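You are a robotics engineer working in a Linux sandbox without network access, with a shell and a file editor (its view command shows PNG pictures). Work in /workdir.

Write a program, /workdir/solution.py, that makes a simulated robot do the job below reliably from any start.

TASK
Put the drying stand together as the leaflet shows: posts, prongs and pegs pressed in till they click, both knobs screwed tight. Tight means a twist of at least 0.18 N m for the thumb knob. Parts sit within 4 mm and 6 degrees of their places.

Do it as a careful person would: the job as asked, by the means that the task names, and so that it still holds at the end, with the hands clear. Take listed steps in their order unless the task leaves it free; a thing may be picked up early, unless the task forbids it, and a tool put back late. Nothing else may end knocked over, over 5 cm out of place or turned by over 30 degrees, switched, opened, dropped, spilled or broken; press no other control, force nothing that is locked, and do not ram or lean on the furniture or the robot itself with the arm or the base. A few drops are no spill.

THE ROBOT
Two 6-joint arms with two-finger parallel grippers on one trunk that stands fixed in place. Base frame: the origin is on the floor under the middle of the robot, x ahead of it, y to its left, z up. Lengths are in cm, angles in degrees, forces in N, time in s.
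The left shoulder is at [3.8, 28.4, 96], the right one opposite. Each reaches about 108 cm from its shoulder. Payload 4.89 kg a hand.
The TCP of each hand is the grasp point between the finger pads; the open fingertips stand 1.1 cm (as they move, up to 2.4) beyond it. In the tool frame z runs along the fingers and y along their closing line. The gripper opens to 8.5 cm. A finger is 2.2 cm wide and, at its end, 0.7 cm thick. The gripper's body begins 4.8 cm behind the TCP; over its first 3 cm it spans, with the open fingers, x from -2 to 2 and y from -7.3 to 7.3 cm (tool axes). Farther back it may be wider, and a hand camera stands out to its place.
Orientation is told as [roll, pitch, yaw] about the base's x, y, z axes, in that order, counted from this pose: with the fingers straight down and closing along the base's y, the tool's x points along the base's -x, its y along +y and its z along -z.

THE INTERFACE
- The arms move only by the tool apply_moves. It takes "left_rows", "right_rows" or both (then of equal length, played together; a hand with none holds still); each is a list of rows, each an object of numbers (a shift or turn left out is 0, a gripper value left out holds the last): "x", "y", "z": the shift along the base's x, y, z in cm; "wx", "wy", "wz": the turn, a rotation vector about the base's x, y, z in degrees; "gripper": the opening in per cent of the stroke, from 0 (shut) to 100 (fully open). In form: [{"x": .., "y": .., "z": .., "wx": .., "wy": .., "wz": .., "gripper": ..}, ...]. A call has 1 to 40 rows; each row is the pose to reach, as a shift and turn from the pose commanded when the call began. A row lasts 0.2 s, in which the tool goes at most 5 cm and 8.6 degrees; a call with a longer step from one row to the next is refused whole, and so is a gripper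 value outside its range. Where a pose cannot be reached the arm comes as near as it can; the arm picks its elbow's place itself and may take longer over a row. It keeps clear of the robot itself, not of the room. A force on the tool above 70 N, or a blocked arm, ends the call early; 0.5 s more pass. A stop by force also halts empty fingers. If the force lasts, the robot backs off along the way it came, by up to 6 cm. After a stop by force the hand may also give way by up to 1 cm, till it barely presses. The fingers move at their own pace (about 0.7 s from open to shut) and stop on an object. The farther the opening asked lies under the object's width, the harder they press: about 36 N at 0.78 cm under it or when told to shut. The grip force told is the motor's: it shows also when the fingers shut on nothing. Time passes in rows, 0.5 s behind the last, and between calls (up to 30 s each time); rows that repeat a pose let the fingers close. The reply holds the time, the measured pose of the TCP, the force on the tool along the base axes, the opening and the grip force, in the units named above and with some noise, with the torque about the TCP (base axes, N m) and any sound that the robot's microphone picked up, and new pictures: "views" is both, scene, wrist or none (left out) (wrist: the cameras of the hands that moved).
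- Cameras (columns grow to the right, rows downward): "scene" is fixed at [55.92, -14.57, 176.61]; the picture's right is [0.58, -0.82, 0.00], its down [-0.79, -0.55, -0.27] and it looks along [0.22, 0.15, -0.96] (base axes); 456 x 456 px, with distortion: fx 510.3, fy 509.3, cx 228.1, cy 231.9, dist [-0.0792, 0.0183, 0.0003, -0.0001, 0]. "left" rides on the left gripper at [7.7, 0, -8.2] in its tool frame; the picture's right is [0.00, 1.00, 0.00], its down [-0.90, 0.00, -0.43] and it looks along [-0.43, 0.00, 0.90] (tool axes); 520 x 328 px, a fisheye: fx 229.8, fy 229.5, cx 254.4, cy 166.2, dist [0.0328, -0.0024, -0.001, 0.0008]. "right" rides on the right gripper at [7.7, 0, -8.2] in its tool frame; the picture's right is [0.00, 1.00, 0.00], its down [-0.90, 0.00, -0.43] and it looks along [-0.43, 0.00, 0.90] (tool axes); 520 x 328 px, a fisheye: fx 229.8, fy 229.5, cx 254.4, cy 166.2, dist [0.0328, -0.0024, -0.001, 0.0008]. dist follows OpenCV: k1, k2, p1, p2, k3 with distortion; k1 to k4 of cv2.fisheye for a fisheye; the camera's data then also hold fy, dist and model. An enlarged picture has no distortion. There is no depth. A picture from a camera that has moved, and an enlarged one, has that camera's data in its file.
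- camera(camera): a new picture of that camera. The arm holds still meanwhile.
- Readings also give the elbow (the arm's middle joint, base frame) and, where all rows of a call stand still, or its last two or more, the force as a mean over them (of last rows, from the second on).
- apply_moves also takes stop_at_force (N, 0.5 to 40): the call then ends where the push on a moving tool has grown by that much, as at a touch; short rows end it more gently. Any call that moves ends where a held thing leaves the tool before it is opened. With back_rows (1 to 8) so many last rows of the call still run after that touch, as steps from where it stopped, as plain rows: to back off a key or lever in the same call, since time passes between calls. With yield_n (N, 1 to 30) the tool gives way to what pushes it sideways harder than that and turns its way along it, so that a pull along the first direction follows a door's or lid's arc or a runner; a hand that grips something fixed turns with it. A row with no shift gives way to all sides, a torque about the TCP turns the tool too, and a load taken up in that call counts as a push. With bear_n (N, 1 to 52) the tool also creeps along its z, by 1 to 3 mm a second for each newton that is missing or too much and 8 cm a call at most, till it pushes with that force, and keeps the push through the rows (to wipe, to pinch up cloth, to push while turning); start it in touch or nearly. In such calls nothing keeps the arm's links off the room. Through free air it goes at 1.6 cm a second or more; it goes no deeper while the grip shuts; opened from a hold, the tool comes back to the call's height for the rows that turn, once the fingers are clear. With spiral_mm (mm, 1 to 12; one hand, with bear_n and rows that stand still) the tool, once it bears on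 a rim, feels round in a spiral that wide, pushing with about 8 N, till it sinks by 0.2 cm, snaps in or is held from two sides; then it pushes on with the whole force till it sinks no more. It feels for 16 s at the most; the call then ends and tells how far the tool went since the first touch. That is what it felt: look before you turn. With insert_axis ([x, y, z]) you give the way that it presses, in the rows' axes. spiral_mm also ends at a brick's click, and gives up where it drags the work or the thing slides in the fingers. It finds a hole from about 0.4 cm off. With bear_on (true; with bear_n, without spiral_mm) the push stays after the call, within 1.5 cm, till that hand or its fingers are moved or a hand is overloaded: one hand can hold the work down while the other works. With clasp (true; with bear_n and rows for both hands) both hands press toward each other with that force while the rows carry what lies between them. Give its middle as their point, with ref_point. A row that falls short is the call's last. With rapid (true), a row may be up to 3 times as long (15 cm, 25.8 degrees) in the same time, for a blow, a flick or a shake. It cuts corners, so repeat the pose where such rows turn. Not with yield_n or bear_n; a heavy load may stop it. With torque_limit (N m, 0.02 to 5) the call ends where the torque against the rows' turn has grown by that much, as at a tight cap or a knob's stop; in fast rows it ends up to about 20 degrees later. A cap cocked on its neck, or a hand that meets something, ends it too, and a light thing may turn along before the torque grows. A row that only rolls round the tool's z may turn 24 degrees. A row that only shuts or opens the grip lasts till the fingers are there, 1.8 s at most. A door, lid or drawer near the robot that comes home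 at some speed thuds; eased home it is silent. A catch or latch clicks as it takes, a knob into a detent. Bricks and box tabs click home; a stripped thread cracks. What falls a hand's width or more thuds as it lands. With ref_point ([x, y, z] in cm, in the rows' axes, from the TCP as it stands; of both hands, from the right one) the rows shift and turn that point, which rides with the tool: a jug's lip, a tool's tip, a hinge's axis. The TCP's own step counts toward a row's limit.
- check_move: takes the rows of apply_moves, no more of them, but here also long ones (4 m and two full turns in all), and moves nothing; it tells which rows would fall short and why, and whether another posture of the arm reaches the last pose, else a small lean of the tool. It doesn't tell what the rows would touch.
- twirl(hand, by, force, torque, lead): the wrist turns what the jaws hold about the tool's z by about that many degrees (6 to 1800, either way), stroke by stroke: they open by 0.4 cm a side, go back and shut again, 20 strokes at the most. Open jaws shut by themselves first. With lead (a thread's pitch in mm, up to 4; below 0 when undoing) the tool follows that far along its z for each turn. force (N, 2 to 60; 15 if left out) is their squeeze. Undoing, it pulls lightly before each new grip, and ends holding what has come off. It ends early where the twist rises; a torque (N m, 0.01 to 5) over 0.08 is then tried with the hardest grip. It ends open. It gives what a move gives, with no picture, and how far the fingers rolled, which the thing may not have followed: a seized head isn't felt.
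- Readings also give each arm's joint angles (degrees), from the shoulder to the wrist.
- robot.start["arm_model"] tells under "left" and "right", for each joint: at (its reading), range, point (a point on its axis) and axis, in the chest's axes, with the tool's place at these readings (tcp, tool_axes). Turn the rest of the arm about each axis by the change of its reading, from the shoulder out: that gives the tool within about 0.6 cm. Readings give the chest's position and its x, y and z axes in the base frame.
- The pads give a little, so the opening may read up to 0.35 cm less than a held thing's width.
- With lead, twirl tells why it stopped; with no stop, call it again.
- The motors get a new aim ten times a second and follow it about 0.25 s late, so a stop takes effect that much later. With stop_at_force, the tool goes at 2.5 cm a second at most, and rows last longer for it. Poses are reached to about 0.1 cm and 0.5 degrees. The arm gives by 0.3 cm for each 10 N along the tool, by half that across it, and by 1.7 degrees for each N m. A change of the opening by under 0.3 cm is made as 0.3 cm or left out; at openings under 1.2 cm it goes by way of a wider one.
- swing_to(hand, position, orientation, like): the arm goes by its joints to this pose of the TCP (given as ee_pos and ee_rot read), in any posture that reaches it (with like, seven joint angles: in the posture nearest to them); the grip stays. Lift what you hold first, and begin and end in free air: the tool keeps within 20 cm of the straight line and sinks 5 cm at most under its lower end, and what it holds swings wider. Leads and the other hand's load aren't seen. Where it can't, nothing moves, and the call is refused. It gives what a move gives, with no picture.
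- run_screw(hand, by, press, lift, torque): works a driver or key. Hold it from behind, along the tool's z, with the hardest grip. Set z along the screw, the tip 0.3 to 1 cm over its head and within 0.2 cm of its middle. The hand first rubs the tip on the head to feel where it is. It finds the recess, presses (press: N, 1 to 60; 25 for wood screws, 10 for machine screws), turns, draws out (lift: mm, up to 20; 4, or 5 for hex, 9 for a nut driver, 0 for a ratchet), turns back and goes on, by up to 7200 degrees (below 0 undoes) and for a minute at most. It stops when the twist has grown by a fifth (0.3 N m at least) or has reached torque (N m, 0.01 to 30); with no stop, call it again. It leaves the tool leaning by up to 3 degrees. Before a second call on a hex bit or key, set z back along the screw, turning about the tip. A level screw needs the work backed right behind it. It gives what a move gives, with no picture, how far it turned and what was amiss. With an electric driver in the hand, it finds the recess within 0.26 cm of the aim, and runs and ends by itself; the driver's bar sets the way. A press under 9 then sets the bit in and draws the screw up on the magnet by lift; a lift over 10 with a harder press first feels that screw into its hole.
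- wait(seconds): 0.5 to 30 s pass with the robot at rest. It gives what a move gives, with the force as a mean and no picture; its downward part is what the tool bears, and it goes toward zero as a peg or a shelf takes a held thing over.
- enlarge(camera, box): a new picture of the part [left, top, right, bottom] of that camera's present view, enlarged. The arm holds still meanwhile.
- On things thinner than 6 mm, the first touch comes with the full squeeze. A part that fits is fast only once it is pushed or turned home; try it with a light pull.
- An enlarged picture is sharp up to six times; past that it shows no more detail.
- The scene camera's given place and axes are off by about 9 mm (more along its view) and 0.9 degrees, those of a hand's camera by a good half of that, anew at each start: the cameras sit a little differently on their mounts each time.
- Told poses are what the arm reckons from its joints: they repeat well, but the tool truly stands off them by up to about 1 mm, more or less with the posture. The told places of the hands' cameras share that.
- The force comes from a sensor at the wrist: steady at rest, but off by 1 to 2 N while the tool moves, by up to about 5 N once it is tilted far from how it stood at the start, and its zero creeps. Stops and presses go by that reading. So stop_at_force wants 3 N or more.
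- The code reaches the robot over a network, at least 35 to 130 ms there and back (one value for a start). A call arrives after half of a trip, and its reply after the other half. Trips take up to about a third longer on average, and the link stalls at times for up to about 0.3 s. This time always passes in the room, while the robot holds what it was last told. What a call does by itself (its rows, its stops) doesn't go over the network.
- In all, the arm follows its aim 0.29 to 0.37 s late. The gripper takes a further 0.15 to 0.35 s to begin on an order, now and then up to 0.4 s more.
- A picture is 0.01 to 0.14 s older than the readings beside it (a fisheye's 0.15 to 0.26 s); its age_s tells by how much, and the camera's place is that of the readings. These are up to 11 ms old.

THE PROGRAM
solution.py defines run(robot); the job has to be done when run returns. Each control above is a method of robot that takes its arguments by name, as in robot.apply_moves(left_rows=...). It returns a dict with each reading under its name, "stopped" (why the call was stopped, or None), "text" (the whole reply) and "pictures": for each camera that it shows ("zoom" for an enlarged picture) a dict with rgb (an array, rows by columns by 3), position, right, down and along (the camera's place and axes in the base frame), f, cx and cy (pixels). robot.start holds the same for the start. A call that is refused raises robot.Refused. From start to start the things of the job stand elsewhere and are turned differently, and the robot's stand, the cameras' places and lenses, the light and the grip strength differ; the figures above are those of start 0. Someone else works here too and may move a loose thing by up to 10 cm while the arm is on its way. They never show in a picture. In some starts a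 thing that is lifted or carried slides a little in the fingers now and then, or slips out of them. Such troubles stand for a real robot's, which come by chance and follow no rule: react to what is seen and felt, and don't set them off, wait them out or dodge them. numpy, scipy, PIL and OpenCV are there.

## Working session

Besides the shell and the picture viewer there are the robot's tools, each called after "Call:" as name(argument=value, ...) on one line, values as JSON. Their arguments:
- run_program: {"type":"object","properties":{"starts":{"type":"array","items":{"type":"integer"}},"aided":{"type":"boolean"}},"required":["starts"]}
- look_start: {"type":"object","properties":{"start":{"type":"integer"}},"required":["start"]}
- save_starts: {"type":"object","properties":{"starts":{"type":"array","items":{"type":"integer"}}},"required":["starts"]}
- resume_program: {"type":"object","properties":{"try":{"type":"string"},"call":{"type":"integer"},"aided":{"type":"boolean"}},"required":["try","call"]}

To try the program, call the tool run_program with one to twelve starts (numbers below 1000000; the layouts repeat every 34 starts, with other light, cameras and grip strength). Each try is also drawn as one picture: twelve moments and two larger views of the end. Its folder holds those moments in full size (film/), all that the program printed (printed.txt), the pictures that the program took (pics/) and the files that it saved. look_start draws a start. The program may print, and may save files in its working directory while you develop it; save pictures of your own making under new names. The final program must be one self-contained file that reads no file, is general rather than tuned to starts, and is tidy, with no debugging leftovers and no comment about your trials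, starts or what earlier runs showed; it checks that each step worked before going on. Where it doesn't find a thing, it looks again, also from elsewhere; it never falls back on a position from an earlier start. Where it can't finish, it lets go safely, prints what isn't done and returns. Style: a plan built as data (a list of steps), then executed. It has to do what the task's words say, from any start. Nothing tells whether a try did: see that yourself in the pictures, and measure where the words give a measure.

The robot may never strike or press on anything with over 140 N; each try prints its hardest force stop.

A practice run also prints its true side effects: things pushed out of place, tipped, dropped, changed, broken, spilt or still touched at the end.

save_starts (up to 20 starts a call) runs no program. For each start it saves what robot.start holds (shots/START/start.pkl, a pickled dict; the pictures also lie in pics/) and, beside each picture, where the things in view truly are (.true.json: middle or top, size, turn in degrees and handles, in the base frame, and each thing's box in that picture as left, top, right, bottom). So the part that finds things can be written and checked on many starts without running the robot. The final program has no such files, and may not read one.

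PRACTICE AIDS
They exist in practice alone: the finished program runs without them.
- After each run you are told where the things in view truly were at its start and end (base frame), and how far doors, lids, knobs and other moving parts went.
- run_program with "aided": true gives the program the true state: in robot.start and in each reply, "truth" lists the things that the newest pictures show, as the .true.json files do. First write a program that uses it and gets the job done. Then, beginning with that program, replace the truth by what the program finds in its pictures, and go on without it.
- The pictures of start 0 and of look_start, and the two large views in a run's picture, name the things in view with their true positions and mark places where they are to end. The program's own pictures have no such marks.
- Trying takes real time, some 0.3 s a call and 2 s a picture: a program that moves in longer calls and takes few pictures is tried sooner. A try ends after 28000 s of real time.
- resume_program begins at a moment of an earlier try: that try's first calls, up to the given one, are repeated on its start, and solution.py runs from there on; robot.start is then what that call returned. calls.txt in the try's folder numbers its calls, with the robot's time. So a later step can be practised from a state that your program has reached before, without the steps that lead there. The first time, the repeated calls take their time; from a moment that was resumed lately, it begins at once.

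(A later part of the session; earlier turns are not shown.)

```bash
cd /workdir; cat src/75_finding.py
```

```text
# ---------------------------------------------------------------------------- finding

WORK_AREA = ((63, 104), (-48, 56))
LEAFLET_AREA = ((90, 116), (-30, 50))
SEARCH_STEPS = {"base": 0.8, "board": 0.8, "leaflet": 0.8, "rail": 0.6, "post": 0.6,
                "prong": 0.5, "peg": 0.5, "knob": 0.35, "holder": 0.3}
AROUND = [(50, 22), (0, -15), (-50, 22)]
FIXED, ASKEW = (0.005,) * 6, (1, 1, 1, 15, 15, 10)
FINE = (0.6, 0.35, 0.2, 0.15)
LIKELY, SURE, NO_FIT = 0.42, 0.55, (0.0, [])


def sliding(thing, shift, turn, rise=0.002):
    """How far a thing that rests on something may be off: along the level, and about the vertical."""
    axes = np.abs(thing.pose[:3, :3].T)
    return (*(axes @ (shift, shift, rise)), *(axes @ (0.005, 0.005, turn)))


def grazing(views):
    """How far the base may seem raised or sunk: seen from low down, that would pass for a shift."""
    return max(0.002, 0.2 * (1 - (max(view.eye[2] for view in views) - TABLE - BASE_TOP) / 14))


def lies(shape):
    """The ways in which a thing may lie, as (shape, roll, level), the usual one first."""
    if not shape.width:
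        return [(STOCKED_BOARD, 0, 0.0)] * (shape is BOARD) + [(shape, 0, 0.0)]
    if shape.name == "rail":
        return [(RAIL, 0, 1.1), (RAIL_ON_EDGE, 0, 0.3), (RAIL, 0, BASE_TOP)]
    return [(shape, roll, level) for roll in (0, shape.lying) for level in (BOARD_TOP, BASE_TOP)]


def hunt(shape, roll, level, view, things, earlier=None):
    """Where in a view, among known things, a thing that lies this way may be, each with its merit.

    Given an earlier picture, only the places that have changed since are tried.
    """
    step, solids = SEARCH_STEPS[shape.name], [solid for thing in things for solid in thing.solids]
    turn = 360 if roll else 360 / shape.symmetry if shape.symmetry else 1
    yaws = np.arange(0, turn, min(30, 500 * step / shape.girth))
    frames = np.array([resting(shape, TABLE + level, yaw, roll) for yaw in yaws])
    shifts = grid(*LEAFLET_AREA if shape is LEAFLET else WORK_AREA, step)
    top = max(solid.at(frames[0]).corners[:, 2].max() for solid in shape.solids)
    shifts = shifts[view.shows(shifts + top * UP, solids)]
    if shape.width:
        shifts = shifts[np.abs(levels_at(shifts, things) - TABLE - level) < 1.9]
    if earlier:
        shifts = shifts[view.differs(earlier, shifts + Thing(shape, frames[0]).middle)]
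    if not len(shifts):
        return {}
    centre, spotted = shifts.mean(axis=0), {}
    for score, frame in search(shape, shifted(frames, centre), shifts - centre, [view], step)[:1500]:
        thing = Thing(shape, frame)
        if (all(length(thing.middle - other.middle) > 2.5 for other in spotted)
                and could_lie(thing, things) and not is_echo(thing, view, things)):
            spotted[thing] = score
        if len(spotted) == 5:
            break
    reaches = np.array([2, 1, 0.5, 0.4]) * step
    shares = {thing: refine({thing: np.maximum(sliding(thing, 1, 3), 0.5)}, [view], things, reaches)[thing]
              for thing in spotted}
    return {thing: share + 2 * spotted[thing] for thing, share in shares.items()
            if share > (0.25 if earlier else 0.4)}


def levels_at(points, things, margin=0.0):
    """The heights of the surfaces at these points: the table's, the board's or the base's."""
    levels = np.full(len(points), TABLE)
    for solid in (solid for thing in things if thing.shape in (BOARD, BASE) for solid in thing.solids):
        if not solid.is_round:
            over = replace(solid, half=solid.half + 99 * UP).distance(points) < margin
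            levels[over] = np.maximum(levels[over], solid.corners[:, 2].max())
    return levels


def levels_under(part, things, margin):
    return levels_at(place(part.pose, part.shape.core), things, margin)


def could_lie(thing, things):
    """Whether a thing is on the table, and neither floats nor reaches into one of these things."""
    points = place(thing.pose, thing.shape.core)
    lowest = min(solid.corners[:, 2].min() for solid in thing.solids)
    return (thing.middle[0] > TABLE_EDGE and lowest < levels_at(points, things, 1.0).max() + 1.3
            and clearance(points, 0, [solid for other in things for solid in other.solids]) > -0.4)


def is_echo(thing, view, things):
    """Whether most of a thing lies in line with known parts, whose edges it may have borrowed."""
    rays = unit(place(thing.pose, thing.shape.core) - view.eye)
    hits = [solid.entry(view.eye, rays) for other in things if other.shape.width for solid in other.solids]
    return bool(hits) and np.isfinite(hits).any(axis=0).mean() > 0.65


def guesses(part):
    """The ways in which a spotted part may truly lie, as (shape, roll, yaw)."""
    shape, yaw = part.shape, heading(part.pose)
    if shape.name == "rail":
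        return [(RAIL, 0, yaw), (RAIL_ON_EDGE, 0, yaw)]
    if shape is KNOB:
        return [(KNOB, 0, 0), (KNOB, 180, 0)] + [(KNOB, 90, yaw + turn) for turn in range(0, 360, 45)]
    if lean(part.pose) > 45:
        return [(shape, shape.lying, yaw), (shape, shape.lying, yaw + 180)]
    return [(shape, 0, turn) for turn in (range(0, 90, 18) if shape is POST else [0])]


def askew_guesses(part):
    """The ways in which a part may lean that has been fitted as lying flat."""
    shape, yaw, roll = part.shape, heading(part.pose), lean(part.pose)
    if shape.name == "rail":
        return [(RAIL, tip, yaw) for tip in (0, 25, -25)] + [(RAIL_ON_EDGE, 0, yaw)]
    most = 15 if shape is HOLDER else 25
    return [(shape, roll + tip, yaw + turn)
            for tip in (0, most, -most) for turn in (0, 180 if roll > 45 else 90)]


def measure(part, views, things):
    """The best fit of a loose part near where it was spotted, as (share of its edges that fit, part).

    It is tried lying flat on what is under it and, unless that is even ground, lying askew and
    farther along its length.  Which end of a post is its top shows only by the stud.
    """
    def rated(way, loose):
        share = refine({way: loose}, views, things, (1.2, *FINE))[way]
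        stud = agreement(Thing(STUD, way.pose), views, things) if way.shape is POST else 0
        return share + stud / 2, share, way

    def fitted(shape, roll, yaw, loose=None):
        level = levels_under(part, things, 0.1).max()
        way = Thing(shape, shifted(resting(shape, level, yaw, roll), part.middle * (1, 1, 0)))
        frames = [turned(way.pose, turn * 140 / shape.girth * UP, way.middle) for turn in (-1, 0, 1)]
        way.pose = search(shape, frames, grid((-2.8, 2.8), (-2.8, 2.8), 0.4), views, 0.4, things)[0][1]
        return rated(way, loose or sliding(way, 1, 10))

    def best_of(fits):
        return max(fits, key=lambda fit: fit[0])

    merit, share, flat = best_of(fitted(*way) for way in guesses(part))
    near = [solid for thing in things for solid in thing.solids if thing.shape.width or solid.is_round]
    if (np.ptp(np.r_[levels_under(flat, things, 1.0), levels_under(flat, things, -1.0)]) < 0.1
            and clearance(place(flat.pose, flat.shape.core), flat.shape.spheres[:, 3], near) > 0.3):
        return share, flat
    best = best_of(fitted(*way, ASKEW) for way in askew_guesses(flat))
    shape, frame = best[2].shape, best[2].pose
    shifts = np.linspace(-0.2, 0.2, 81)[:, None] * shape.girth * frame[:3, 2 * (shape.name != "rail")]
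    best = best_of([best, rated(Thing(shape, search(shape, [frame], shifts, views, 0.4)[0][1]), ASKEW)])
    return best[1:] if best[0] > merit + 0.07 else (share, flat)


def confirm_part(cell, *rivals):
    """Look at a loose part from three sides; gives the best fit for these sightings, as (share, [part])."""
    views = cell.views_of(rivals[0].middle, 20 + rivals[0].shape.girth / 12, AROUND)
    fits = [measure(part, views, cell.things) for part in rivals if len(views) > 1]
    fits = [(share, [part]) for share, part in fits
            if could_lie(part, cell.things) and not all(is_echo(part, view, cell.things) for view in views)]
    return max(fits, key=lambda fit: fit[0], default=NO_FIT)


def confirm_base(cell, base):
    """Measure the base with the hands' cameras, and with it how they sit on their mounts."""
    cell.wall = max(NEAREST_WALL, base.pose[1, 3] + ELBOW_ROOM)
    hands = [hand for hand in HANDS if hand not in cell.held]
    cameras = [cell.body.cameras[hand] for hand in hands]
    views = [view for hand in hands for view in
             cell.views_of(base.middle, 29, [(-65, 0), (0, 28), (0, -15), (65, 0)], hand)]
    frames = [pose((*base.pose[:2, 3], TABLE), (0, 0, heading(base.pose) + flip + turn))
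              for turn in (-2, 0, 2) for flip in (0, 180)]
    mounts = [camera.mount for camera in cameras]
    if views:
        base.pose = search(BASE, frames, grid((-5, 5), (-5, 5), 0.6), views, 0.8)[0][1]
        refine({base: sliding(base, 1, 2)}, views, cell.things, (1.5, 1.0, 0.6, 0.45, 0.45), cameras)
        loose = {base: sliding(base, 0.2, 1)}
        share = refine(loose, views, cell.things, (0.3, 0.3, 0.2, 0.12), cameras)[base]
        if share > SURE:
            return share, [base]
    for camera, mount in zip(cameras, mounts):
        camera.mount = mount
    return NO_FIT


def confirm_board(cell, board):
    """Measure the board, either way round, with the rods that stand in it."""
    views, fits = cell.views_of(board.pose[:3, 3] + UP, 32, [(40, 20), (-40, 20)]), []
    for flip in (0, 180) if views else ():
        frames = [pose((*board.pose[:2, 3], TABLE), (0, 0, heading(board.pose) + flip + turn))
                  for turn in (-2, 0, 2)]
        stocked = Thing(STOCKED_BOARD,
                        search(STOCKED_BOARD, frames, grid((-4, 4), (-4, 4), 0.5), views, 0.5)[0][1])
        refine({stocked: sliding(stocked, 1, 2)}, views, cell.things, FINE)
        bare, *rods = [Thing(shape, stocked.pose @ slot) for shape, slot in [(BOARD, pose()), *BOARD_SLOTS]]
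        shares = refine(dict.fromkeys([bare, *rods], FIXED), views, [*cell.things, bare, *rods], (0.25,))
        rods = [rod for rod in rods if shares[rod] > LIKELY]
        if could_lie(bare, cell.things):
            fits.append((shares[bare] - 0.05 * (1 + bool(flip)) + 0.1 * len(rods), [bare, *rods]))
    return max(fits, key=lambda fit: fit[0], default=NO_FIT)


def align_scene(cell):
    """Learn how the scene camera sits, from the things that the hands' cameras have measured."""
    view, camera = cell.scene, cell.body.cameras["scene"]
    for base in cell.all(BASE):
        score, seen = search(BASE, [base.pose], grid((-7, 7), (-7, 7), 0.4), [view], 0.8)[0]
        if score > 0.3:
            turn = np.cross(unit(seen[:3, 3] - view.eye), unit(base.pose[:3, 3] - view.eye))
            camera.mount = camera.mount + np.r_[0, 0, 0, np.degrees(turn @ view.told[:3, :3])]
            known = [thing for thing in cell.things if thing.shape in (BASE, BOARD, *RODS)]
            refine(dict.fromkeys(known, FIXED), [view], cell.things, (1.5, 1.2, 0.7, 0.4, 0.2), [camera])


def is_gone(thing, view, things):
    """Whether a view shows the place of a thing well, and the thing is not in it."""
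    in_sight = len(visible_outline(thing, view, things, thing.shape.girth / 60))
    return in_sight > 30 and refine({thing: FIXED}, [view], things, (0.5,))[thing] < 0.2


def review(cell):
    """Look over the table with the hands away, and give up the places of things that have moved."""
    cell.park()
    scene = cell.body.look("scene")
    cell.forget(*(thing for thing in cell.things if thing.is_loose and is_gone(thing, scene, cell.things)))
    cell.scene, cell.first_scene = scene, cell.first_scene or scene


def overviews(cell):
    """Pictures that show much of the table: the scene camera's, then a hand's from high up."""
    yield cell.scene
    review(cell)
    yield cell.scene
    for y, aside in ((-28, 0), (-12, 40), (4, -40), (20, 0), (38, 0)):
        yield from cell.views_of(np.array([86, y, TABLE]), 36, [(aside, 0)])


def sightings(cell, shape):
    """Where a thing of this shape may be, the likeliest place first; for each, how it may lie there.

    The base and the board are first sought where they were, a part where the table has changed.
    """
    if not shape.width:
        yield from [[thing] for thing in cell.lost
                    if thing.shape is shape and not is_gone(thing, cell.scene, cell.things)][:1]
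    ways = lies(shape)
    for view in overviews(cell):
        is_later = shape.width and view is cell.scene and view is not cell.first_scene
        for earlier, some in itertools.product([cell.first_scene, None] if is_later else [None],
                                               [ways] if shape in RODS else [ways[:1], ways[1:]]):
            merits = {thing: merit for way in some
                      for thing, merit in hunt(*way, view, cell.things, earlier).items()}
            ranked = sorted(merits, key=merits.get, reverse=True)
            for _ in range((2 if view is cell.scene else 1) + (shape in RODS)):
                near = [thing for thing in ranked
                        if length(thing.middle - ranked[0].middle) < shape.girth / 6]
                ranked = [thing for thing in ranked if thing not in near]
                kinds = [(thing.shape, lean(thing.pose) > 45) for thing in near]
                if near:
                    yield [near[kinds.index(kind)] for kind in dict.fromkeys(kinds)]


def best_sighting(cell, shape):
    """Look closely at one sighting after another, till a fit is sure or no better one turns up."""
    confirm = {BASE: confirm_base, BOARD: confirm_board}.get(shape, confirm_part)
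    best, seen = NO_FIT, []
    for rivals in sightings(cell, shape):
        if sum(length(rivals[0].middle - middle) < 2 for middle in seen) < 2:
            best = max(best, confirm(cell, *rivals), key=lambda fit: fit[0])
            if best[0] > max(LIKELY, SURE - 0.025 * len(seen)):
                break
            seen.append(rivals[0].middle)
    return best


def find(cell, shape):
    """Find one more thing of this shape, and add it to the known ones."""
    share, found = best_sighting(cell, shape)
    if share < LIKELY:
        cell.forget(*(thing for thing in cell.things if thing.is_loose))
        raise Trouble(f"the {shape.name} is nowhere to be seen", weight=3)
    cell.things += found
    if not shape.width:
        align_scene(cell)


def track_base(cell, views):
    """Measure the base anew, which the work may have pushed a little; tells whether it is seen."""
    base, rise = cell.base, grazing(views)
    base.pose = before = shifted(base.pose, (TABLE - base.pose[2, 3]) * UP)
    stayed = refine({base: sliding(base, 0.2, 0.3, rise)}, views, cell.things, FINE)[base], base.pose
    frames = [before @ yawed(turn) for turn in range(-6, 7, 2)]
    others = [thing for thing in cell.things if thing is not base]
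    base.pose = search(BASE, frames, grid((-1.8, 1.8), (-1.8, 1.8), 0.3), views, 0.3, others)[0][1]
    moved = refine({base: sliding(base, 0.5, 2, rise)}, views, cell.things, FINE)[base] - 0.1, base.pose
    share, base.pose = max(stayed, moved, key=lambda way: way[0])
    if share < 0.3:
        base.pose = before
    cell.follow_base()
    return share >= 0.3


def seen_in_seat(cell, step, views, give):
    """The part that these views show in a step's place, within give of its height; or None."""
    track_base(cell, views)
    frame = cell.base.pose @ step.seat
    seen = Thing(step.shape, shifted(frame, give / 3 * UP))
    others = [thing for thing in cell.things if thing is not cell.in_seat(step)]
    share = refine({seen: (0.2, 0.2, give / 2, 2, 2, 2)}, views, others, (max(give, 0.6), *FINE))[seen]
    off = place(inverse(frame), seen.middle) - seen.hinge
    is_seen = share > (0.48 if step.shape is HOLDER else 0.35)
    if is_seen and length(off[:2]) < 0.4 and abs(off[2]) < give and lean(seen.pose) < 6:
        seen.seat = shifted(step.seat, off[2] * UP)
        return seen
    return None


def take_stock(cell, step):
    """Find every thing whose place is not known; the step's own part may be in its seat."""
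    while True:
        if not cell.scene:
            review(cell)
        if cell.all(BOARD) and cell.is_missing(LEAFLET):
            merits = hunt(LEAFLET, 0, 0.0, cell.scene, cell.things)
            cell.things += sorted(merits, key=merits.get)[-1:]
        shape = next(filter(cell.is_missing, INVENTORY), None)
        if not shape:
            return
        part = None
        if shape is step.shape and not cell.in_seat(step):
            middle = place(cell.base.pose @ step.seat, shape.height / 2 * UP)
            part = seen_in_seat(cell, step, cell.views_of(middle, 22, AROUND), 1.1)
        if part:
            cell.things.append(part)
        else:
            find(cell, shape)
        cell.follow_base()
```

```bash
cd /workdir; cat src/50_vision.py
```

```text
# ---------------------------------------------------------------------------- seeing

# A colour is a stretch in the plane (log R/G, log G/B), counted from the grey of the mat.
COLOURS = {"white": ((-0.06, -0.02), (0.015, 0.015), 0.028),
           "rim": ((-0.11, -0.11), (0.08, 0.08), 0.04),
           "steel": ((-0.04, -0.04), (0.27, 0.33), 0.07),
           "cream": ((0.0, 0.17), (0.09, 0.35), 0.04),
           "wood": ((0.15, 0.23), (0.29, 0.44), 0.035),
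           "board": ((0.2, 0.14), (0.3, 0.26), 0.028),
           "green": ((-0.18, 0.25), (-0.29, 0.41), 0.055)}
TONES = np.array([[0.3, 2, 0], [0.5, -2, 2], [0.2, 0, -2]], np.float32)
PIXEL_OFFSET = 0.25
WHITE_LEVEL = 264
USUAL_GREY = np.array([1.06, 1.0, 0.925], np.float32)


def brightness(levels):
    """The logarithm of the light that gives these pixel values."""
    return np.log(0.015 - np.log(1 - np.minimum(levels, 255) / WHITE_LEVEL))


def hues_of(rgb, cast=1.0, brightest=255):
    """Four layers: the two hues, the brightness, and how near any channel comes to glare."""
    red, green, blue = np.moveaxis(brightness(rgb / cast), -1, 0)
    glare = brightness(rgb.max(axis=-1) * 255 / brightest)
    return np.stack([red - green, green - blue, green, glare], axis=-1)


@dataclass
class Camera:
    """What has been learnt about a camera: the error of its mount, and how the grey mat looks to it."""
    mount: np.ndarray = field(default_factory=lambda: np.zeros(6))
    grey: np.ndarray = None


class View:
    """One picture with its lens, and the spheres of the robot that hide part of it."""

    def __init__(self, picture, camera, screens):
        self.camera, self.screens, self.marks = camera, screens, []
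        left, _, right = np.linalg.svd(np.c_[picture["right"], picture["down"], picture["along"]])
        self.told = pose(picture["position"])
        self.told[:3, :3] = left @ right
        self.model, self.distortion = picture.get("model"), picture.get("dist")
        self.focal = np.array([picture["f"], picture.get("fy", picture["f"])])
        self.centre = np.array([picture["cx"], picture["cy"]]) - PIXEL_OFFSET * bool(self.model)
        self.blur = 1.0 if self.model else 1.6
        rgb = picture["rgb"].astype(np.float32)
        self.size = np.array(rgb.shape[1::-1])
        self.tones = rgb @ TONES
        rgb = cv2.GaussianBlur(rgb, (0, 0), 0.6 * self.blur)
        if camera.grey is None:
            camera.grey = self.commonest_colour(rgb)
        cast = np.sqrt(camera.grey / camera.grey[1] / USUAL_GREY)
        brightest = max(225, np.percentile(rgb[::2, ::2], 99.96)) if self.model == "fisheye" else 255
        self.hues = hues_of(rgb, cast, float(brightest))
        self.hues[..., :2] -= hues_of(camera.grey, cast)[:2]

    @property
    def frame(self):
        return self.told @ pose(self.camera.mount[:3], self.camera.mount[3:])

    @property
    def eye(self):
        return self.frame[:3, 3]

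    def scale(self, points):
        """How many pixels a centimetre takes at these points."""
        return self.focal[0] / length(points - self.eye)

    def pixels(self, points):
        frame = self.frame
        local = (points - frame[:3, 3]) @ frame[:3, :3]
        flat, depth, k = local[..., :2], local[..., 2:], self.distortion
        if self.model == "fisheye":
            radius = length(flat)[..., None] + 1e-9
            angle = np.minimum(np.arctan2(radius, depth), 1.5)
            flat = flat / radius * angle * np.polyval([*k[::-1], 1], angle ** 2)
        else:
            flat = flat / np.maximum(depth, 0.01)
            if self.model:
                square = np.minimum((flat ** 2).sum(axis=-1, keepdims=True), 1)
                tangent = np.array([k[3], k[2]])
                flat = (flat * (np.polyval([k[4], k[1], k[0], 1], square) + 2 * (flat @ tangent)[..., None])
                        + square * tangent)
        return flat * self.focal + self.centre

    def within(self, pixels, margin=2.0):
        margin = np.asarray(margin)[..., None]
        inside = ((pixels > margin) & (pixels < self.size - 1 - margin)).all(axis=-1)
        if self.model == "fisheye":
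            inside &= length(pixels - self.centre) < 0.47 * self.size[0] - margin[..., 0]
        return inside

    @staticmethod
    def sample(layers, pixels):
        flat = pixels.reshape(-1, 2).astype(np.float32)
        padded = np.resize(flat, (len(flat) // 1000 + 1, 1000, 2))
        values = cv2.remap(layers, padded, None, cv2.INTER_LINEAR, borderMode=cv2.BORDER_REPLICATE)
        return values.reshape(-1, layers.shape[2])[:len(flat)].reshape(*pixels.shape[:-1], layers.shape[2])

    def commonest_colour(self, rgb):
        """The colour that most of the table's working area shows, which is the grey mat's."""
        pixels = self.pixels(grid((66, 96), (-25, 45), 1.0) + TABLE * UP)
        colours = self.sample(rgb, pixels[self.within(pixels)])
        colours = colours[brightness(colours[:, 1]) > -1.4]
        hues = hues_of(colours)[:, :2]
        alike = length(hues[::5, None] - hues) < 0.03
        return np.median(colours[alike[alike.sum(axis=1).argmax()]], axis=0)

    def differs(self, earlier, points):
        """Which points look different from how they did in an earlier picture taken from the same place."""
        change = cv2.GaussianBlur(self.hues - earlier.hues, (0, 0), 1.2)
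        change = cv2.dilate(np.abs(change), np.ones((5, 5)))
        return contrast(self.sample(change, self.pixels(points)), 0) > 0.3

    def shows(self, points, solids):
        """Which points lie in the picture with neither the robot nor a solid in front."""
        eye = self.eye
        rays, far = unit(points - eye), length(points - eye)
        free = self.within(self.pixels(points))
        centres = self.screens[:, :3] - eye
        along = rays @ centres.T
        free &= ~((along > 0) & (along - self.screens[:, 3] < far[:, None])
                  & (length(centres) ** 2 - along ** 2 < self.screens[:, 3] ** 2)).any(axis=1)
        for solid in solids:
            free &= solid.entry(eye, rays) > far - 0.15
        return free


def likeness(hues, colour):
    """How well these hues fit a colour, from 0 to 1; the hue of a highlight is less sure."""
    start, end, spread = COLOURS[colour]
    spread = spread * (1 + 4 * np.clip(hues[..., 3] - 0.3, 0, 1.2) ** 1.5)
    run, offset = np.subtract(end, start), hues[..., :2] - start
    offset = offset - np.clip(offset @ run / (run @ run), 0, 1)[..., None] * run
    return np.exp(-0.5 * (offset ** 2).sum(axis=-1) / spread ** 2)


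def contrast(first, second):
    return length((first - second)[..., :3] * (3, 3, 1))


def border_likeness(inner, outer, colour):
    """How well pairs of hues fit the inside and the outside of an edge of a thing of this colour."""
    step = inner[..., 2] - outer[..., 2]
    if colour == "dark":
        return np.clip(-step / 0.35, 0, 1)
    if colour in ("steel", "rim"):
        return np.minimum(1, contrast(inner, outer) / 0.25) * likeness(inner, colour)
    same_light = np.exp(-(np.maximum(step, 0) / 0.2) ** 2) if colour != "board" else 1
    return likeness(inner, colour) * (1 - likeness(outer, colour) * same_light)


@dataclass
class Edges:
    """Points on a thing's edges, in its frame, each with its tangent and the way to the outside."""
    points: np.ndarray
    tangents: np.ndarray
    outward: np.ndarray
    colours: np.ndarray

    def __getitem__(self, chosen):
        return Edges(*(values[chosen] for values in vars(self).values()))

    def __len__(self):
        return len(self.points)


def trace(polygon, normal, spacing, fewest, colour):
    """Evenly spaced edge points round a convex polygon; normal(points) is the plane's normal there."""
    sides = np.roll(polygon, -1, axis=0) - polygon
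    run = np.r_[0, np.cumsum(length(sides))]
    count = int(max(fewest, run[-1] / spacing))
    along = (np.arange(count) + 0.5) * run[-1] / count
    side = np.searchsorted(run, along) - 1
    tangents = unit(sides[side])
    points = polygon[side] + (along - run[side])[:, None] * tangents
    outward = unit(np.cross(tangents, normal(points)))
    outward *= np.sign((outward * (points - polygon.mean(axis=0))).sum(axis=1))[:, None]
    return Edges(points, tangents, outward, np.full(count, colour, "U8"))


def outline(shape, frame, eye, spacing, fewest=20):
    """The edges that a thing in this pose shows to the eye: its silhouette, holes and rims."""
    eye = place(inverse(frame), eye)
    found = []
    for solid in shape.solids:
        if not solid.colour:
            continue
        rays = unit(solid.corners - eye)
        axis = unit(rays.mean(axis=0))
        flat = (rays / np.maximum(rays @ axis, 0.02)[:, None]) @ np.linalg.svd(axis[None])[2][1:].T
        hull = cv2.convexHull(np.float32(1000 * flat), returnPoints=False)[:, 0]
        edges = trace(solid.corners[hull], lambda points: points - eye, spacing, fewest, solid.colour)
        rays = unit(edges.points + 0.04 * edges.outward - eye)
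        bare = np.ones(len(edges), bool)
        for other in shape.solids:
            if other is not solid and other.colour == solid.colour:
                bare &= np.isinf(other.entry(eye, rays))
        found.append(edges[bare])
    for polygons, colour in ((shape.holes, "dark"), (shape.rims, "rim")):
        found += [trace(polygon, lambda points: UP, spacing, fewest, colour) for polygon in polygons
                  if unit(eye - polygon[0])[2] * (1 if polygon[0, 2] else -1) > 0.25]
    return Edges(*map(np.concatenate, zip(*(vars(edges).values() for edges in found))))


def visible_outline(thing, view, things, spacing=None):
    spacing = spacing or max(5 * view.blur / view.scale(thing.middle),
                             thing.shape.girth / (160 if view.model else 600))
    edges = outline(thing.shape, thing.pose, view.eye, spacing)
    others = [solid for other in things if other is not thing for solid in other.solids]
    points = place(thing.pose, edges.points + 0.04 * edges.outward)
    return edges[view.shows(points, others + thing.solids)]


def pad_marks(tool, gap, eye):
    """The finger pads and their free edges, which show a hand's camera where it sits."""
    tip = fingertip(gap) - 0.3
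    pads = Shape("pads", [box((-PAD_HALF_WIDTH, PAD_HALF_WIDTH), (side, side + np.copysign(0.7, side)),
                              (tip - PAD_LENGTH, tip), "dark") for side in (gap / 2, -gap / 2)])
    edges = outline(pads, tool, eye, 0.1)
    across, behind = np.abs(edges.points[:, 1]) - gap / 2, tip - edges.points[:, 2]
    return Thing(pads, tool), edges[(behind < 0.4) | (across < 0.01) & (behind < 1.5)]


def measure_edges(view, frame, edges, reach):
    """Look across each edge point, up to reach to either side, for the edge in the picture.

    Gives the pixels found, the normals there, and how well each looks like the edge sought.
    """
    points = place(frame, edges.points)
    pixels = view.pixels(points)
    along = unit(view.pixels(points + 0.01 * edges.tangents @ frame[:3, :3].T) - pixels)
    normals = along[:, ::-1] * (1, -1)
    out = view.pixels(points + 0.01 * edges.outward @ frame[:3, :3].T) - pixels
    normals *= np.sign((normals * out).sum(axis=1))[:, None]
    radius = np.clip(reach * view.scale(points), 1.5 * view.blur, 40)
    depth = round(3.5 * view.blur)
    count = int(2 * radius.max()) + depth + 1
    offsets = np.arange(-count, count + 1) / 2
    lines = pixels[:, None] + offsets[:, None] * normals[:, None]
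    tones = sum(view.sample(view.tones, lines + side * along[:, None]) for side in (-1, 0, 1)) / 3
    slope = 2 * ndimage.gaussian_filter1d(tones, 1.3 * view.blur, axis=1, order=1)
    strength = length(slope)
    hues = view.sample(view.hues, lines)
    inner, outer = np.roll(hues, depth, axis=1), np.roll(hues, -depth, axis=1)
    fit = np.zeros(strength.shape)
    for colour in set(edges.colours):
        rows = edges.colours == colour
        fit[rows] = border_likeness(inner[rows], outer[rows], colour)
    peak = (strength >= np.roll(strength, 1, axis=1)) & (strength > np.roll(strength, -1, axis=1))
    peak &= (np.abs(offsets) <= radius[:, None]) & (strength > 2.5 / view.blur)
    merit = peak * np.sqrt(strength) * (fit + 0.1) * np.exp(-0.5 * (offsets / radius[:, None]) ** 2)
    rows, best = np.arange(len(edges)), merit[:, 1:-1].argmax(axis=1) + 1
    before, top, after = (strength[rows, best + step] for step in (-1, 0, 1))
    offset = offsets[best] + 0.25 * (before - after) / np.minimum(before - 2 * top + after, -1e-6)
    seen = pixels + offset[:, None] * normals
    found = (merit[rows, best] > 0) & view.within(seen, 3 * view.blur)
    return np.where(found[:, None], seen, pixels), normals, found * (fit[rows, best] + 0.1) / 1.1


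def refine(loose, views, things, reaches, cameras=()):
    """Fit things, and the mounts of cameras, to the edges in the views.

    loose maps each thing to how far it may well be off: three shifts and three turns, along
    its own axes and about its hinge.  Gives for each thing the share of its edges that fit, as
    a mean over their colours.
    """
    starts = {thing: thing.pose for thing in loose}
    scales = np.array([*loose.values()] + [(0.6, 0.6, 0.6, 0.6, 0.6, 0.6)] * len(cameras), float)

    def adopt(values):
        changes = values.reshape(-1, 6) * scales
        for (thing, start), change in zip(starts.items(), changes):
            thing.pose = start @ pose(thing.hinge + change[:3], change[3:]) @ pose(-thing.hinge)
        for camera, change in zip(cameras, changes[len(starts):]):
            camera.mount = change

    def misses(thing, view, edges, seen, normals):
        return ((view.pixels(place(thing.pose, edges.points)) - seen) * normals).sum(axis=1)

    def residuals(values):
        adopt(values)
        return np.concatenate([values] + [weight * misses(*sight) for sight, weight in weighted])

    values = np.concatenate([np.zeros(6 * len(starts))] + [camera.mount / 0.6 for camera in cameras])
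    for reach in reaches:
        sights = []
        for view in views:
            subjects = [(thing, visible_outline(thing, view, things)) for thing in loose]
            for thing, edges in subjects + (view.marks if cameras and reach < 0.5 else []):
                if len(edges):
                    seen, normals, fit = measure_edges(view, thing.pose, edges, reach)
                    noise = max(0.45 * view.blur, reach * view.scale(thing.middle) / 6)
                    sights.append(((thing, view, edges, seen, normals), fit, noise))
        for _ in range(3):
            weighted = [(sight, np.sqrt(fit / (noise ** 2 + misses(*sight) ** 2 / 2) / 4))
                        for sight, fit, noise in sights]
            values = least_squares(residuals, values, method="lm", max_nfev=2).x
            adopt(values)
    tallies = {thing: {} for thing in loose}
    for sight, fit, noise in sights:
        good, colours = (fit > 0.3) * np.exp(-0.5 * (misses(*sight) / noise / 1.8) ** 2), sight[2].colours
        for colour in set(colours):
            tallies.get(sight[0], {}).setdefault(colour, []).extend(good[colours == colour])
    return {thing: np.mean([np.mean(good) for good in kinds.values() if len(good) > 8] or [0.0])
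            for thing, kinds in tallies.items()}


def agreement(thing, views, things):
    """How closely a thing's edges lie on those in the views, from 0 to 1.

    In each view the few edges that run across count as much as those that run upright.
    """
    shares = []
    for view in views:
        edges = visible_outline(thing, view, things, 3 * view.blur / view.scale(thing.middle))
        if len(edges):
            seen, normals, fit = measure_edges(view, thing.pose, edges, 0.1)
            misses = length(seen - view.pixels(place(thing.pose, edges.points))) / view.blur
            good, across = (fit > 0.3) * np.exp(-0.5 * misses ** 2), np.abs(normals[:, 1]) > 0.7
            shares += [good[some].mean() for some in (across, ~across) if some.sum() > 4]
    return np.mean(shares or [0.0])


def scores_in(view, shape, frame, shifts, things, depth, count):
    """How well the colours on either side of a thing's edges fit, from 0 to 1, for each shift.

    Edges that cannot be seen, or along which the colour changes, count as a poor fit.
    """
    edges = outline(shape, frame, view.eye, shape.girth / 60, 4)
    edges = edges[np.unique(np.linspace(0, len(edges) - 1, count).astype(int))]
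    points = place(frame, edges.points)
    steps = depth * np.array([-edges.outward, edges.outward, -edges.tangents, edges.tangents])
    pixels = view.pixels((points + steps @ frame[:3, :3].T)[:, None] + shifts[:, None])
    known = view.within(pixels[1])
    if things is not None:
        known &= view.shows(points + shifts.mean(axis=0),
                            [solid for other in things for solid in other.solids])
    inner, outer, behind, ahead = (view.sample(view.hues, side) for side in pixels)
    across, along = contrast(inner, outer) ** 2, contrast(behind, ahead) ** 2
    fit = across / (across + 2 * along + 1e-4)
    for colour in set(edges.colours):
        some = edges.colours == colour
        fit[:, some] *= border_likeness(inner[:, some], outer[:, some], colour)
    weights = np.where(known, 1, 0.3)
    return (weights * np.where(known, fit, 0.2)).sum(axis=1) / weights.sum(axis=1)


def search(shape, frames, shifts, views, depth, things=None):
    """Try a thing in these poses, each moved by these shifts; gives (score, pose), the best first.

    If the shifts are small, things may list what can hide it.
    """
    results = []
    for frame in frames:
        alive = shifts
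        for count, survivors in ((14, 400), (90, 150))[len(shifts) < 300:]:
            scores = np.mean([scores_in(view, shape, frame, alive, things, depth, count)
                              for view in views], axis=0)
            best = np.argsort(-scores)[:survivors]
            alive, scores = alive[best], scores[best]
        results += [(score, shifted(frame, shift)) for score, shift in zip(scores, alive)]
    return sorted(results, key=lambda result: -result[0])
```

```bash
cd /workdir; cat src/80_handling.py; cat src/90_plan.py
```

```text
# ---------------------------------------------------------------------------- taking and leaving

def holds(cell, hand):
    """Whether the fingers are still shut on their part."""
    return abs(cell.body.gap(hand) - cell.held[hand].shape.width) < 0.45


def let_go(cell, hand):
    """Open the fingers and draw them off the part."""
    part = cell.carried(hand)
    cell.body.relax(hand)
    cell.body.grip(hand, opening(part.shape))
    cell.held.pop(hand).grip = None
    cell.body.shift(hand, cell.way_out, step=0.5, stop_at_force=15)
    return part


def reach_for(cell, transfer, visit):
    """Bring the open fingers round a part, after a last look at it and its neighbours."""
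    body, hand, part = cell.body, transfer.hand, transfer.part
    part.pose[:3, :3] = (visit.tool @ inverse(transfer.grip))[:3, :3]
    if body.gap(hand) > opening(part.shape) + 0.2:
        body.grip(hand, opening(part.shape))
    cell.travel(hand, shifted(part.pose @ transfer.grip, visit.away))
    cell.way_out = visit.away
    body.grip(hand, opening(part.shape))
    view = body.look(hand)
    gone = [thing for thing in cell.things
            if thing.is_loose and length(thing.middle - part.middle) < 18
            and thing is not part and is_gone(thing, view, cell.things)]
    turn = 1.5 if part.shape.name == "rail" else 0.1
    if refine({part: sliding(part, 0.3, turn)}, [view], cell.things, FINE)[part] < 0.33:
        gone.append(part)
    if gone:
        cell.forget(*gone)
        raise Trouble(f"the {gone[0].shape.name} is not where it was")
    tool = part.pose @ transfer.grip
    if (body.line(hand, shifted(tool, 0.7 * visit.away), stop_at_force=7)
            or body.line(hand, tool, step=0.45, stop_at_force=7)
            or is_gone(part, body.look(hand), cell.things)):
        body.line(hand, shifted(tool, visit.away))
        cell.forget(part)
        raise Trouble(f"the hand has not got round the {part.shape.name}")


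def close_on(cell, transfer):
    """Shut the fingers on the part that they stand round."""
    hand, part = transfer.hand, transfer.part
    cell.body.grip(hand, part.shape.width - 0.6 if part.shape is HOLDER else 0)
    part.grip, cell.held[hand] = transfer.grip, part
    if not holds(cell, hand):
        cell.forget(let_go(cell, hand))
        raise Trouble(f"the fingers have missed the {part.shape.name}")


def has_slid(part, grip, limit):
    """Whether a held part has swung, or slid by over a limit, since it was held with this grip."""
    return length(turn_between(grip, part.grip)) > 3 or length((grip - part.grip)[:3, 3]) > limit


def take(cell, transfer):
    """Pick a part up, and see that it has come along."""
    hand, part = transfer.hand, transfer.part
    reach_for(cell, transfer, transfer.pick)
    close_on(cell, transfer)
    cell.taken_from, cell.attempts = Goal(part.pose, LIFT), 1
    stopped = cell.body.shift(hand, LIFT * UP, step=0.4, stop_at_force=15)
    if stopped:
        raise Trouble(stopped)
    refit_load(cell, hand, [cell.body.look(hand)])
    if part.shape.name in ("rail", "knob") and length((part.grip - transfer.grip)[:3, 3]) > 0.8:
        put_back(cell, hand)
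        raise Trouble(f"the {part.shape.name} has slid to the very fingertips")
    if not has_slid(part, transfer.grip, 1.0):
        part.grip = transfer.grip


def refit_load(cell, hand, views):
    """Measure how a part lies in the fingers, where it may have slid down or swung."""
    if not holds(cell, hand):
        raise Trouble("the part has slipped out of the fingers")
    part, tool = cell.carried(hand), cell.body.tool(hand)
    others = [thing for thing in cell.things if thing is not part]
    reaches = (0.3, 0.15, 0.1) if len(views) == 1 else (0.3, 0.15, 0.08, 0.05)

    def fitted(frames, shifts, loose, doubt):
        way = Thing(part.shape, search(part.shape, frames, shifts, views, 0.15, [])[0][1], part.grip)
        refine({way: loose}, views, others, reaches)
        return agreement(way, views, others) - doubt, way.pose

    drops = grid((0, 0), (-0.3, 0.8 if part.shape is KNOB else 2.0), 0.1)[:, 1:2] * -UP
    ways = [fitted([part.pose], np.zeros((1, 3)), (0.1, 0.08, 0.04, 0.2, 0.6, 0.3), 0),
            fitted([part.pose], drops, (0.1, 0.08, 0.3, 0.2, 0.6, 0.3), 0.06)]
    if part.shape is not KNOB:
        hinge = place(part.pose, part.hinge)
        frames = [turned(part.pose, turn * tool[:3, 1], hinge) for turn in np.arange(-30, 31, 2)]
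        ways.append(fitted(frames, drops[::2], (0.15, 0.08, 0.3, 0.2, 4, 0.3), 0.1))
    part.pose = max(ways, key=lambda way: way[0])[1]
    part.grip = inverse(part.pose) @ tool


def hover(cell, hand, goal):
    """Bring the held part over its goal and measure it there.

    Gives the visit, the pose that the part is to have at the goal, and a wide and a close view.
    """
    body, part = cell.body, cell.held[hand]
    for _ in range(3):
        planned = part.grip
        visit = goal.visit(hand, part.shape, planned, cell.solids())
        if not visit:
            raise Trouble(f"the {part.shape.name} cannot be brought to its place with this grip")
        cell.travel(hand, shifted(visit.tool, goal.rise * UP))
        cell.way_out = visit.away
        wide = body.look(hand)
        focus = place(cell.carried(hand).pose, (-12 * (part.shape.name == "rail"), 0, 0))
        corners = np.array(list(itertools.product((-1, 1), (-1, 1), (-1.4, 0.8))))
        views = [wide, body.zoom(hand, wide, focus + corners * (*[0.7 + part.shape.width / 2] * 2, 2))]
        refit_load(cell, hand, views)
        if not has_slid(part, planned, 0.6):
            break
    return visit, visit.tool @ inverse(planned), views


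def square_up(cell, hand, frame):
    """Turn the held part about its foot till it stands as the frame does."""
    for _ in range(3):
        part = cell.carried(hand)
        turn = turn_between(part.pose, frame)
        if not part.shape.symmetry:
            turn -= (turn @ frame[:3, 2]) * frame[:3, 2]
        if length(turn) < (0.15 if part.shape is RAIL else 0.5):
            return
        cell.body.nudge(hand, turn, part.pose[:3, 3])


def lower(cell, hand, point, lowest, force):
    """Lower the held part till it meets this force; gives how high over a point its foot has ended."""
    above = cell.carried(hand).pose[2, 3] - point[2]
    cell.body.shift(hand, (lowest - above) * UP, step=0.13, stop_at_force=force)
    if not holds(cell, hand):
        raise Trouble("the part has slipped out of the fingers")
    return cell.carried(hand).pose[2, 3] - point[2]


def come_down(cell, hand, point, height, lowest):
    """Bring the held part's foot to a height over a point, then lower it till it touches."""
    for more in (0.9, 0.4):
        cell.body.shift(hand, point + (height + more) * UP - cell.carried(hand).pose[:3, 3],
                        step=0.5, stop_at_force=2 * TOUCH)
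    return lower(cell, hand, point, lowest, TOUCH)


def set_down(cell, hand, goal):
    """Put the held part down at a goal and leave it there."""
    _, frame, _ = hover(cell, hand, goal)
    square_up(cell, hand, frame)
    come_down(cell, hand, frame[:3, 3], 1.8, -0.8)
    return let_go(cell, hand)


def put_back(cell, hand):
    """Put the held part where it was taken from or, if its grip does not allow that, on the table."""
    part, solids = cell.held[hand], cell.solids()
    rolls = [0] * (part.shape not in (PRONG, PEG)) + [part.shape.lying] * (part.shape.name != "rail")
    spots = (Goal(spot, LIFT) for roll in rolls
             for spot in itertools.islice(free_spots(part.shape, roll, solids), 100))
    for goal in itertools.chain([cell.taken_from], spots):
        if goal.visit(hand, part.shape, part.grip, solids):
            cell.forget(set_down(cell, hand, goal))
            return
    raise Trouble(f"no place to put the {part.shape.name} down")


def lay_out(cell, relay):
    """Move a part to a free spot of the table, and measure it as it lies there."""
    take(cell, relay)
    part = set_down(cell, relay.hand, relay.goal)
    cell.things.remove(part)
    shape = RAIL if part.shape is RAIL_ON_EDGE else part.shape
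    rest = resting(shape, TABLE, heading(part.pose), shape.lying * (lean(part.pose) > 55))
    share, found = confirm_part(cell, Thing(shape, shifted(rest, part.middle * (1, 1, 0))))
    if share > LIKELY:
        cell.things += found


def shove(cell, part):
    """Push a part that cannot be taken as it lies to a better place; tells whether there was a way."""
    way = (part.shape not in RODS or lean(part.pose) > 20) and plan_shove(part, cell.solids(part))
    if way:
        body, (hand, above, shift) = cell.body, way
        body.grip(hand, 0)
        cell.travel(hand, above)
        cell.forget(part)
        if not body.shift(hand, -LIFT * UP, step=0.4, stop_at_force=TOUCH):
            body.shift(hand, shift, step=0.4, stop_at_force=TOUCH)
            body.shift(hand, -0.4 * unit(shift))
        body.shift(hand, (above - body.aim[hand])[2, 3] * UP, step=0.5, stop_at_force=15)
    return bool(way)


def fetch(cell, step):
    """Get a step's part into a hand that can take it to its place, if need be by way of the table.

    A grip that has not done after three attempts is taken anew.  A part that has fallen over
    goes first, as it may be in the way.
    """
    for hand, part in list(cell.held.items()):
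        cell.attempts += 1
        if (cell.attempts % 4 and part.shape is step.shape
                and step.goal(cell.base).visit(hand, part.shape, part.grip, cell.solids())):
            return hand
        put_back(cell, hand)
    for _ in range(5):
        take_stock(cell, step)
        goal, parts = step.goal(cell.base), [part for part in cell.all(step.shape) if part.is_loose]
        for some in ([part for part in parts if lean(part.pose) > 20], parts):
            direct = [plan_transfer(part, goal, cell.solids(part)) for part in some
                      if part.shape is step.shape and not (part.shape is KNOB and lean(part.pose) > 6)]
            if any(direct):
                transfer = min(filter(None, direct), key=lambda way: way.cost)
                take(cell, transfer)
                return transfer.hand
            relay = next(filter(None, (plan_relay(part, goal, cell.solids(part)) for part in some)), None)
            if relay:
                lay_out(cell, relay)
                break
        else:
            if not any(shove(cell, part) for part in sorted(parts, key=lambda part: -lean(part.pose))):
                cell.forget(*parts)
                break
    raise Trouble(f"no way to take the {step.shape.name} to its place")


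# ---------------------------------------------------------------------------- the job

PATIENCE = 8


@dataclass
class Step:
    """One part to fit: its place and its foot's height on the base, and how high it meets a rim.

    bring gets the held part into that place; fasten finishes the work on it and lets go.
    """
    name: str
    shape: Shape
    spot: tuple
    height: float
    rim: float
    bring: Callable
    fasten: Callable

    @property
    def seat(self):
        return pose((*self.spot, self.height))

    def goal(self, base):
        above = 1.6 if self.shape in (RAIL, HOLDER) else 2.3
        return Goal(base.pose @ self.seat, self.rim + above, is_screwed=self.shape is KNOB)


def make_plan():
    """The leaflet's steps, in its order."""
    post_foot, pin_foot = BASE_TOP - SOCKET_DEPTH, BASE_TOP - PIN_LENGTH
    rail_foot = post_foot + POST_HEIGHT
    stages = [(POST, SOCKETS, post_foot, SOCKET_DEPTH, insert, press_home),
              (RAIL, [np.mean(SOCKETS, axis=0)], rail_foot, RAIL_HEIGHT + LANDING, insert, leave),
              (KNOB, SOCKETS, rail_foot + RAIL_HEIGHT, LANDING, start_thread, screw_down),
              (PRONG, PRONG_HOLES, pin_foot, PIN_LENGTH, insert, press_home),
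              (PEG, PEG_HOLES, pin_foot, PIN_LENGTH, insert, press_home),
              (HOLDER, [RING], BASE_TOP, RING_HEIGHT, insert, leave)]
    return [Step(f"{shape.name} {number}" if len(spots) > 1 else shape.name, shape, spot, *rest)
            for shape, spots, *rest in stages for number, spot in enumerate(spots, 1)]


def recover(cell):
    """Write off a part that has left the fingers, and let go of one that is in its seat."""
    for hand, part in list(cell.held.items()):
        cell.body.relax(hand)
        if not holds(cell, hand):
            cell.forget(cell.held.pop(hand))
        elif part.seat is not None:
            let_go(cell, hand)


def attempt(cell, step):
    """Fit one part, and see that it sits."""
    recover(cell)
    take_stock(cell, step)
    cell.body.heard.discard("snap")
    if not cell.in_seat(step):
        step.bring(cell, fetch(cell, step), step)
    part = cell.in_seat(step)
    cell.follow_base()
    step.fasten(cell, part, step)
    part.seat = step.seat
    cell.follow_base()
    nearest = min(HANDS, key=cell.is_parked)
    if not (seen_in_seat(cell, step, [cell.body.look(nearest)], 0.4)
            or seen_in_seat(cell, step, cell.views_of(part.middle, 22, AROUND), 0.4)):
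        cell.forget(part)
        raise Trouble(f"the {part.shape.name} does not sit in its place")
    if "pop" in cell.body.heard:
        press_again(cell)
        cell.body.heard.discard("pop")


def clear_away(cell):
    """Put back what a hand still holds, and take both hands out of the way."""
    recover(cell)
    for hand in list(cell.held):
        put_back(cell, hand)
    cell.park()


def persist(action, *arguments):
    """Try an action till it works; gives the last trouble if patience runs out first."""
    patience = PATIENCE
    while True:
        try:
            return action(*arguments)
        except Trouble as trouble:
            patience -= trouble.weight
            if patience <= 0:
                return trouble


def run(robot):
    cell, plan = Cell(robot), make_plan()
    for hand in HANDS:
        cell.body.grip(hand, opening(POST))
    for index, step in enumerate(plan):
        trouble = persist(attempt, cell, step)
        if trouble:
            print(f"Not done: {', '.join(left.name for left in plan[index:])} ({trouble}).")
            break
    else:
        print("The drying stand is put together.")
    trouble = persist(clear_away, cell)
    if trouble:
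        print(f"The hands could not be cleared away: {trouble}.")
```

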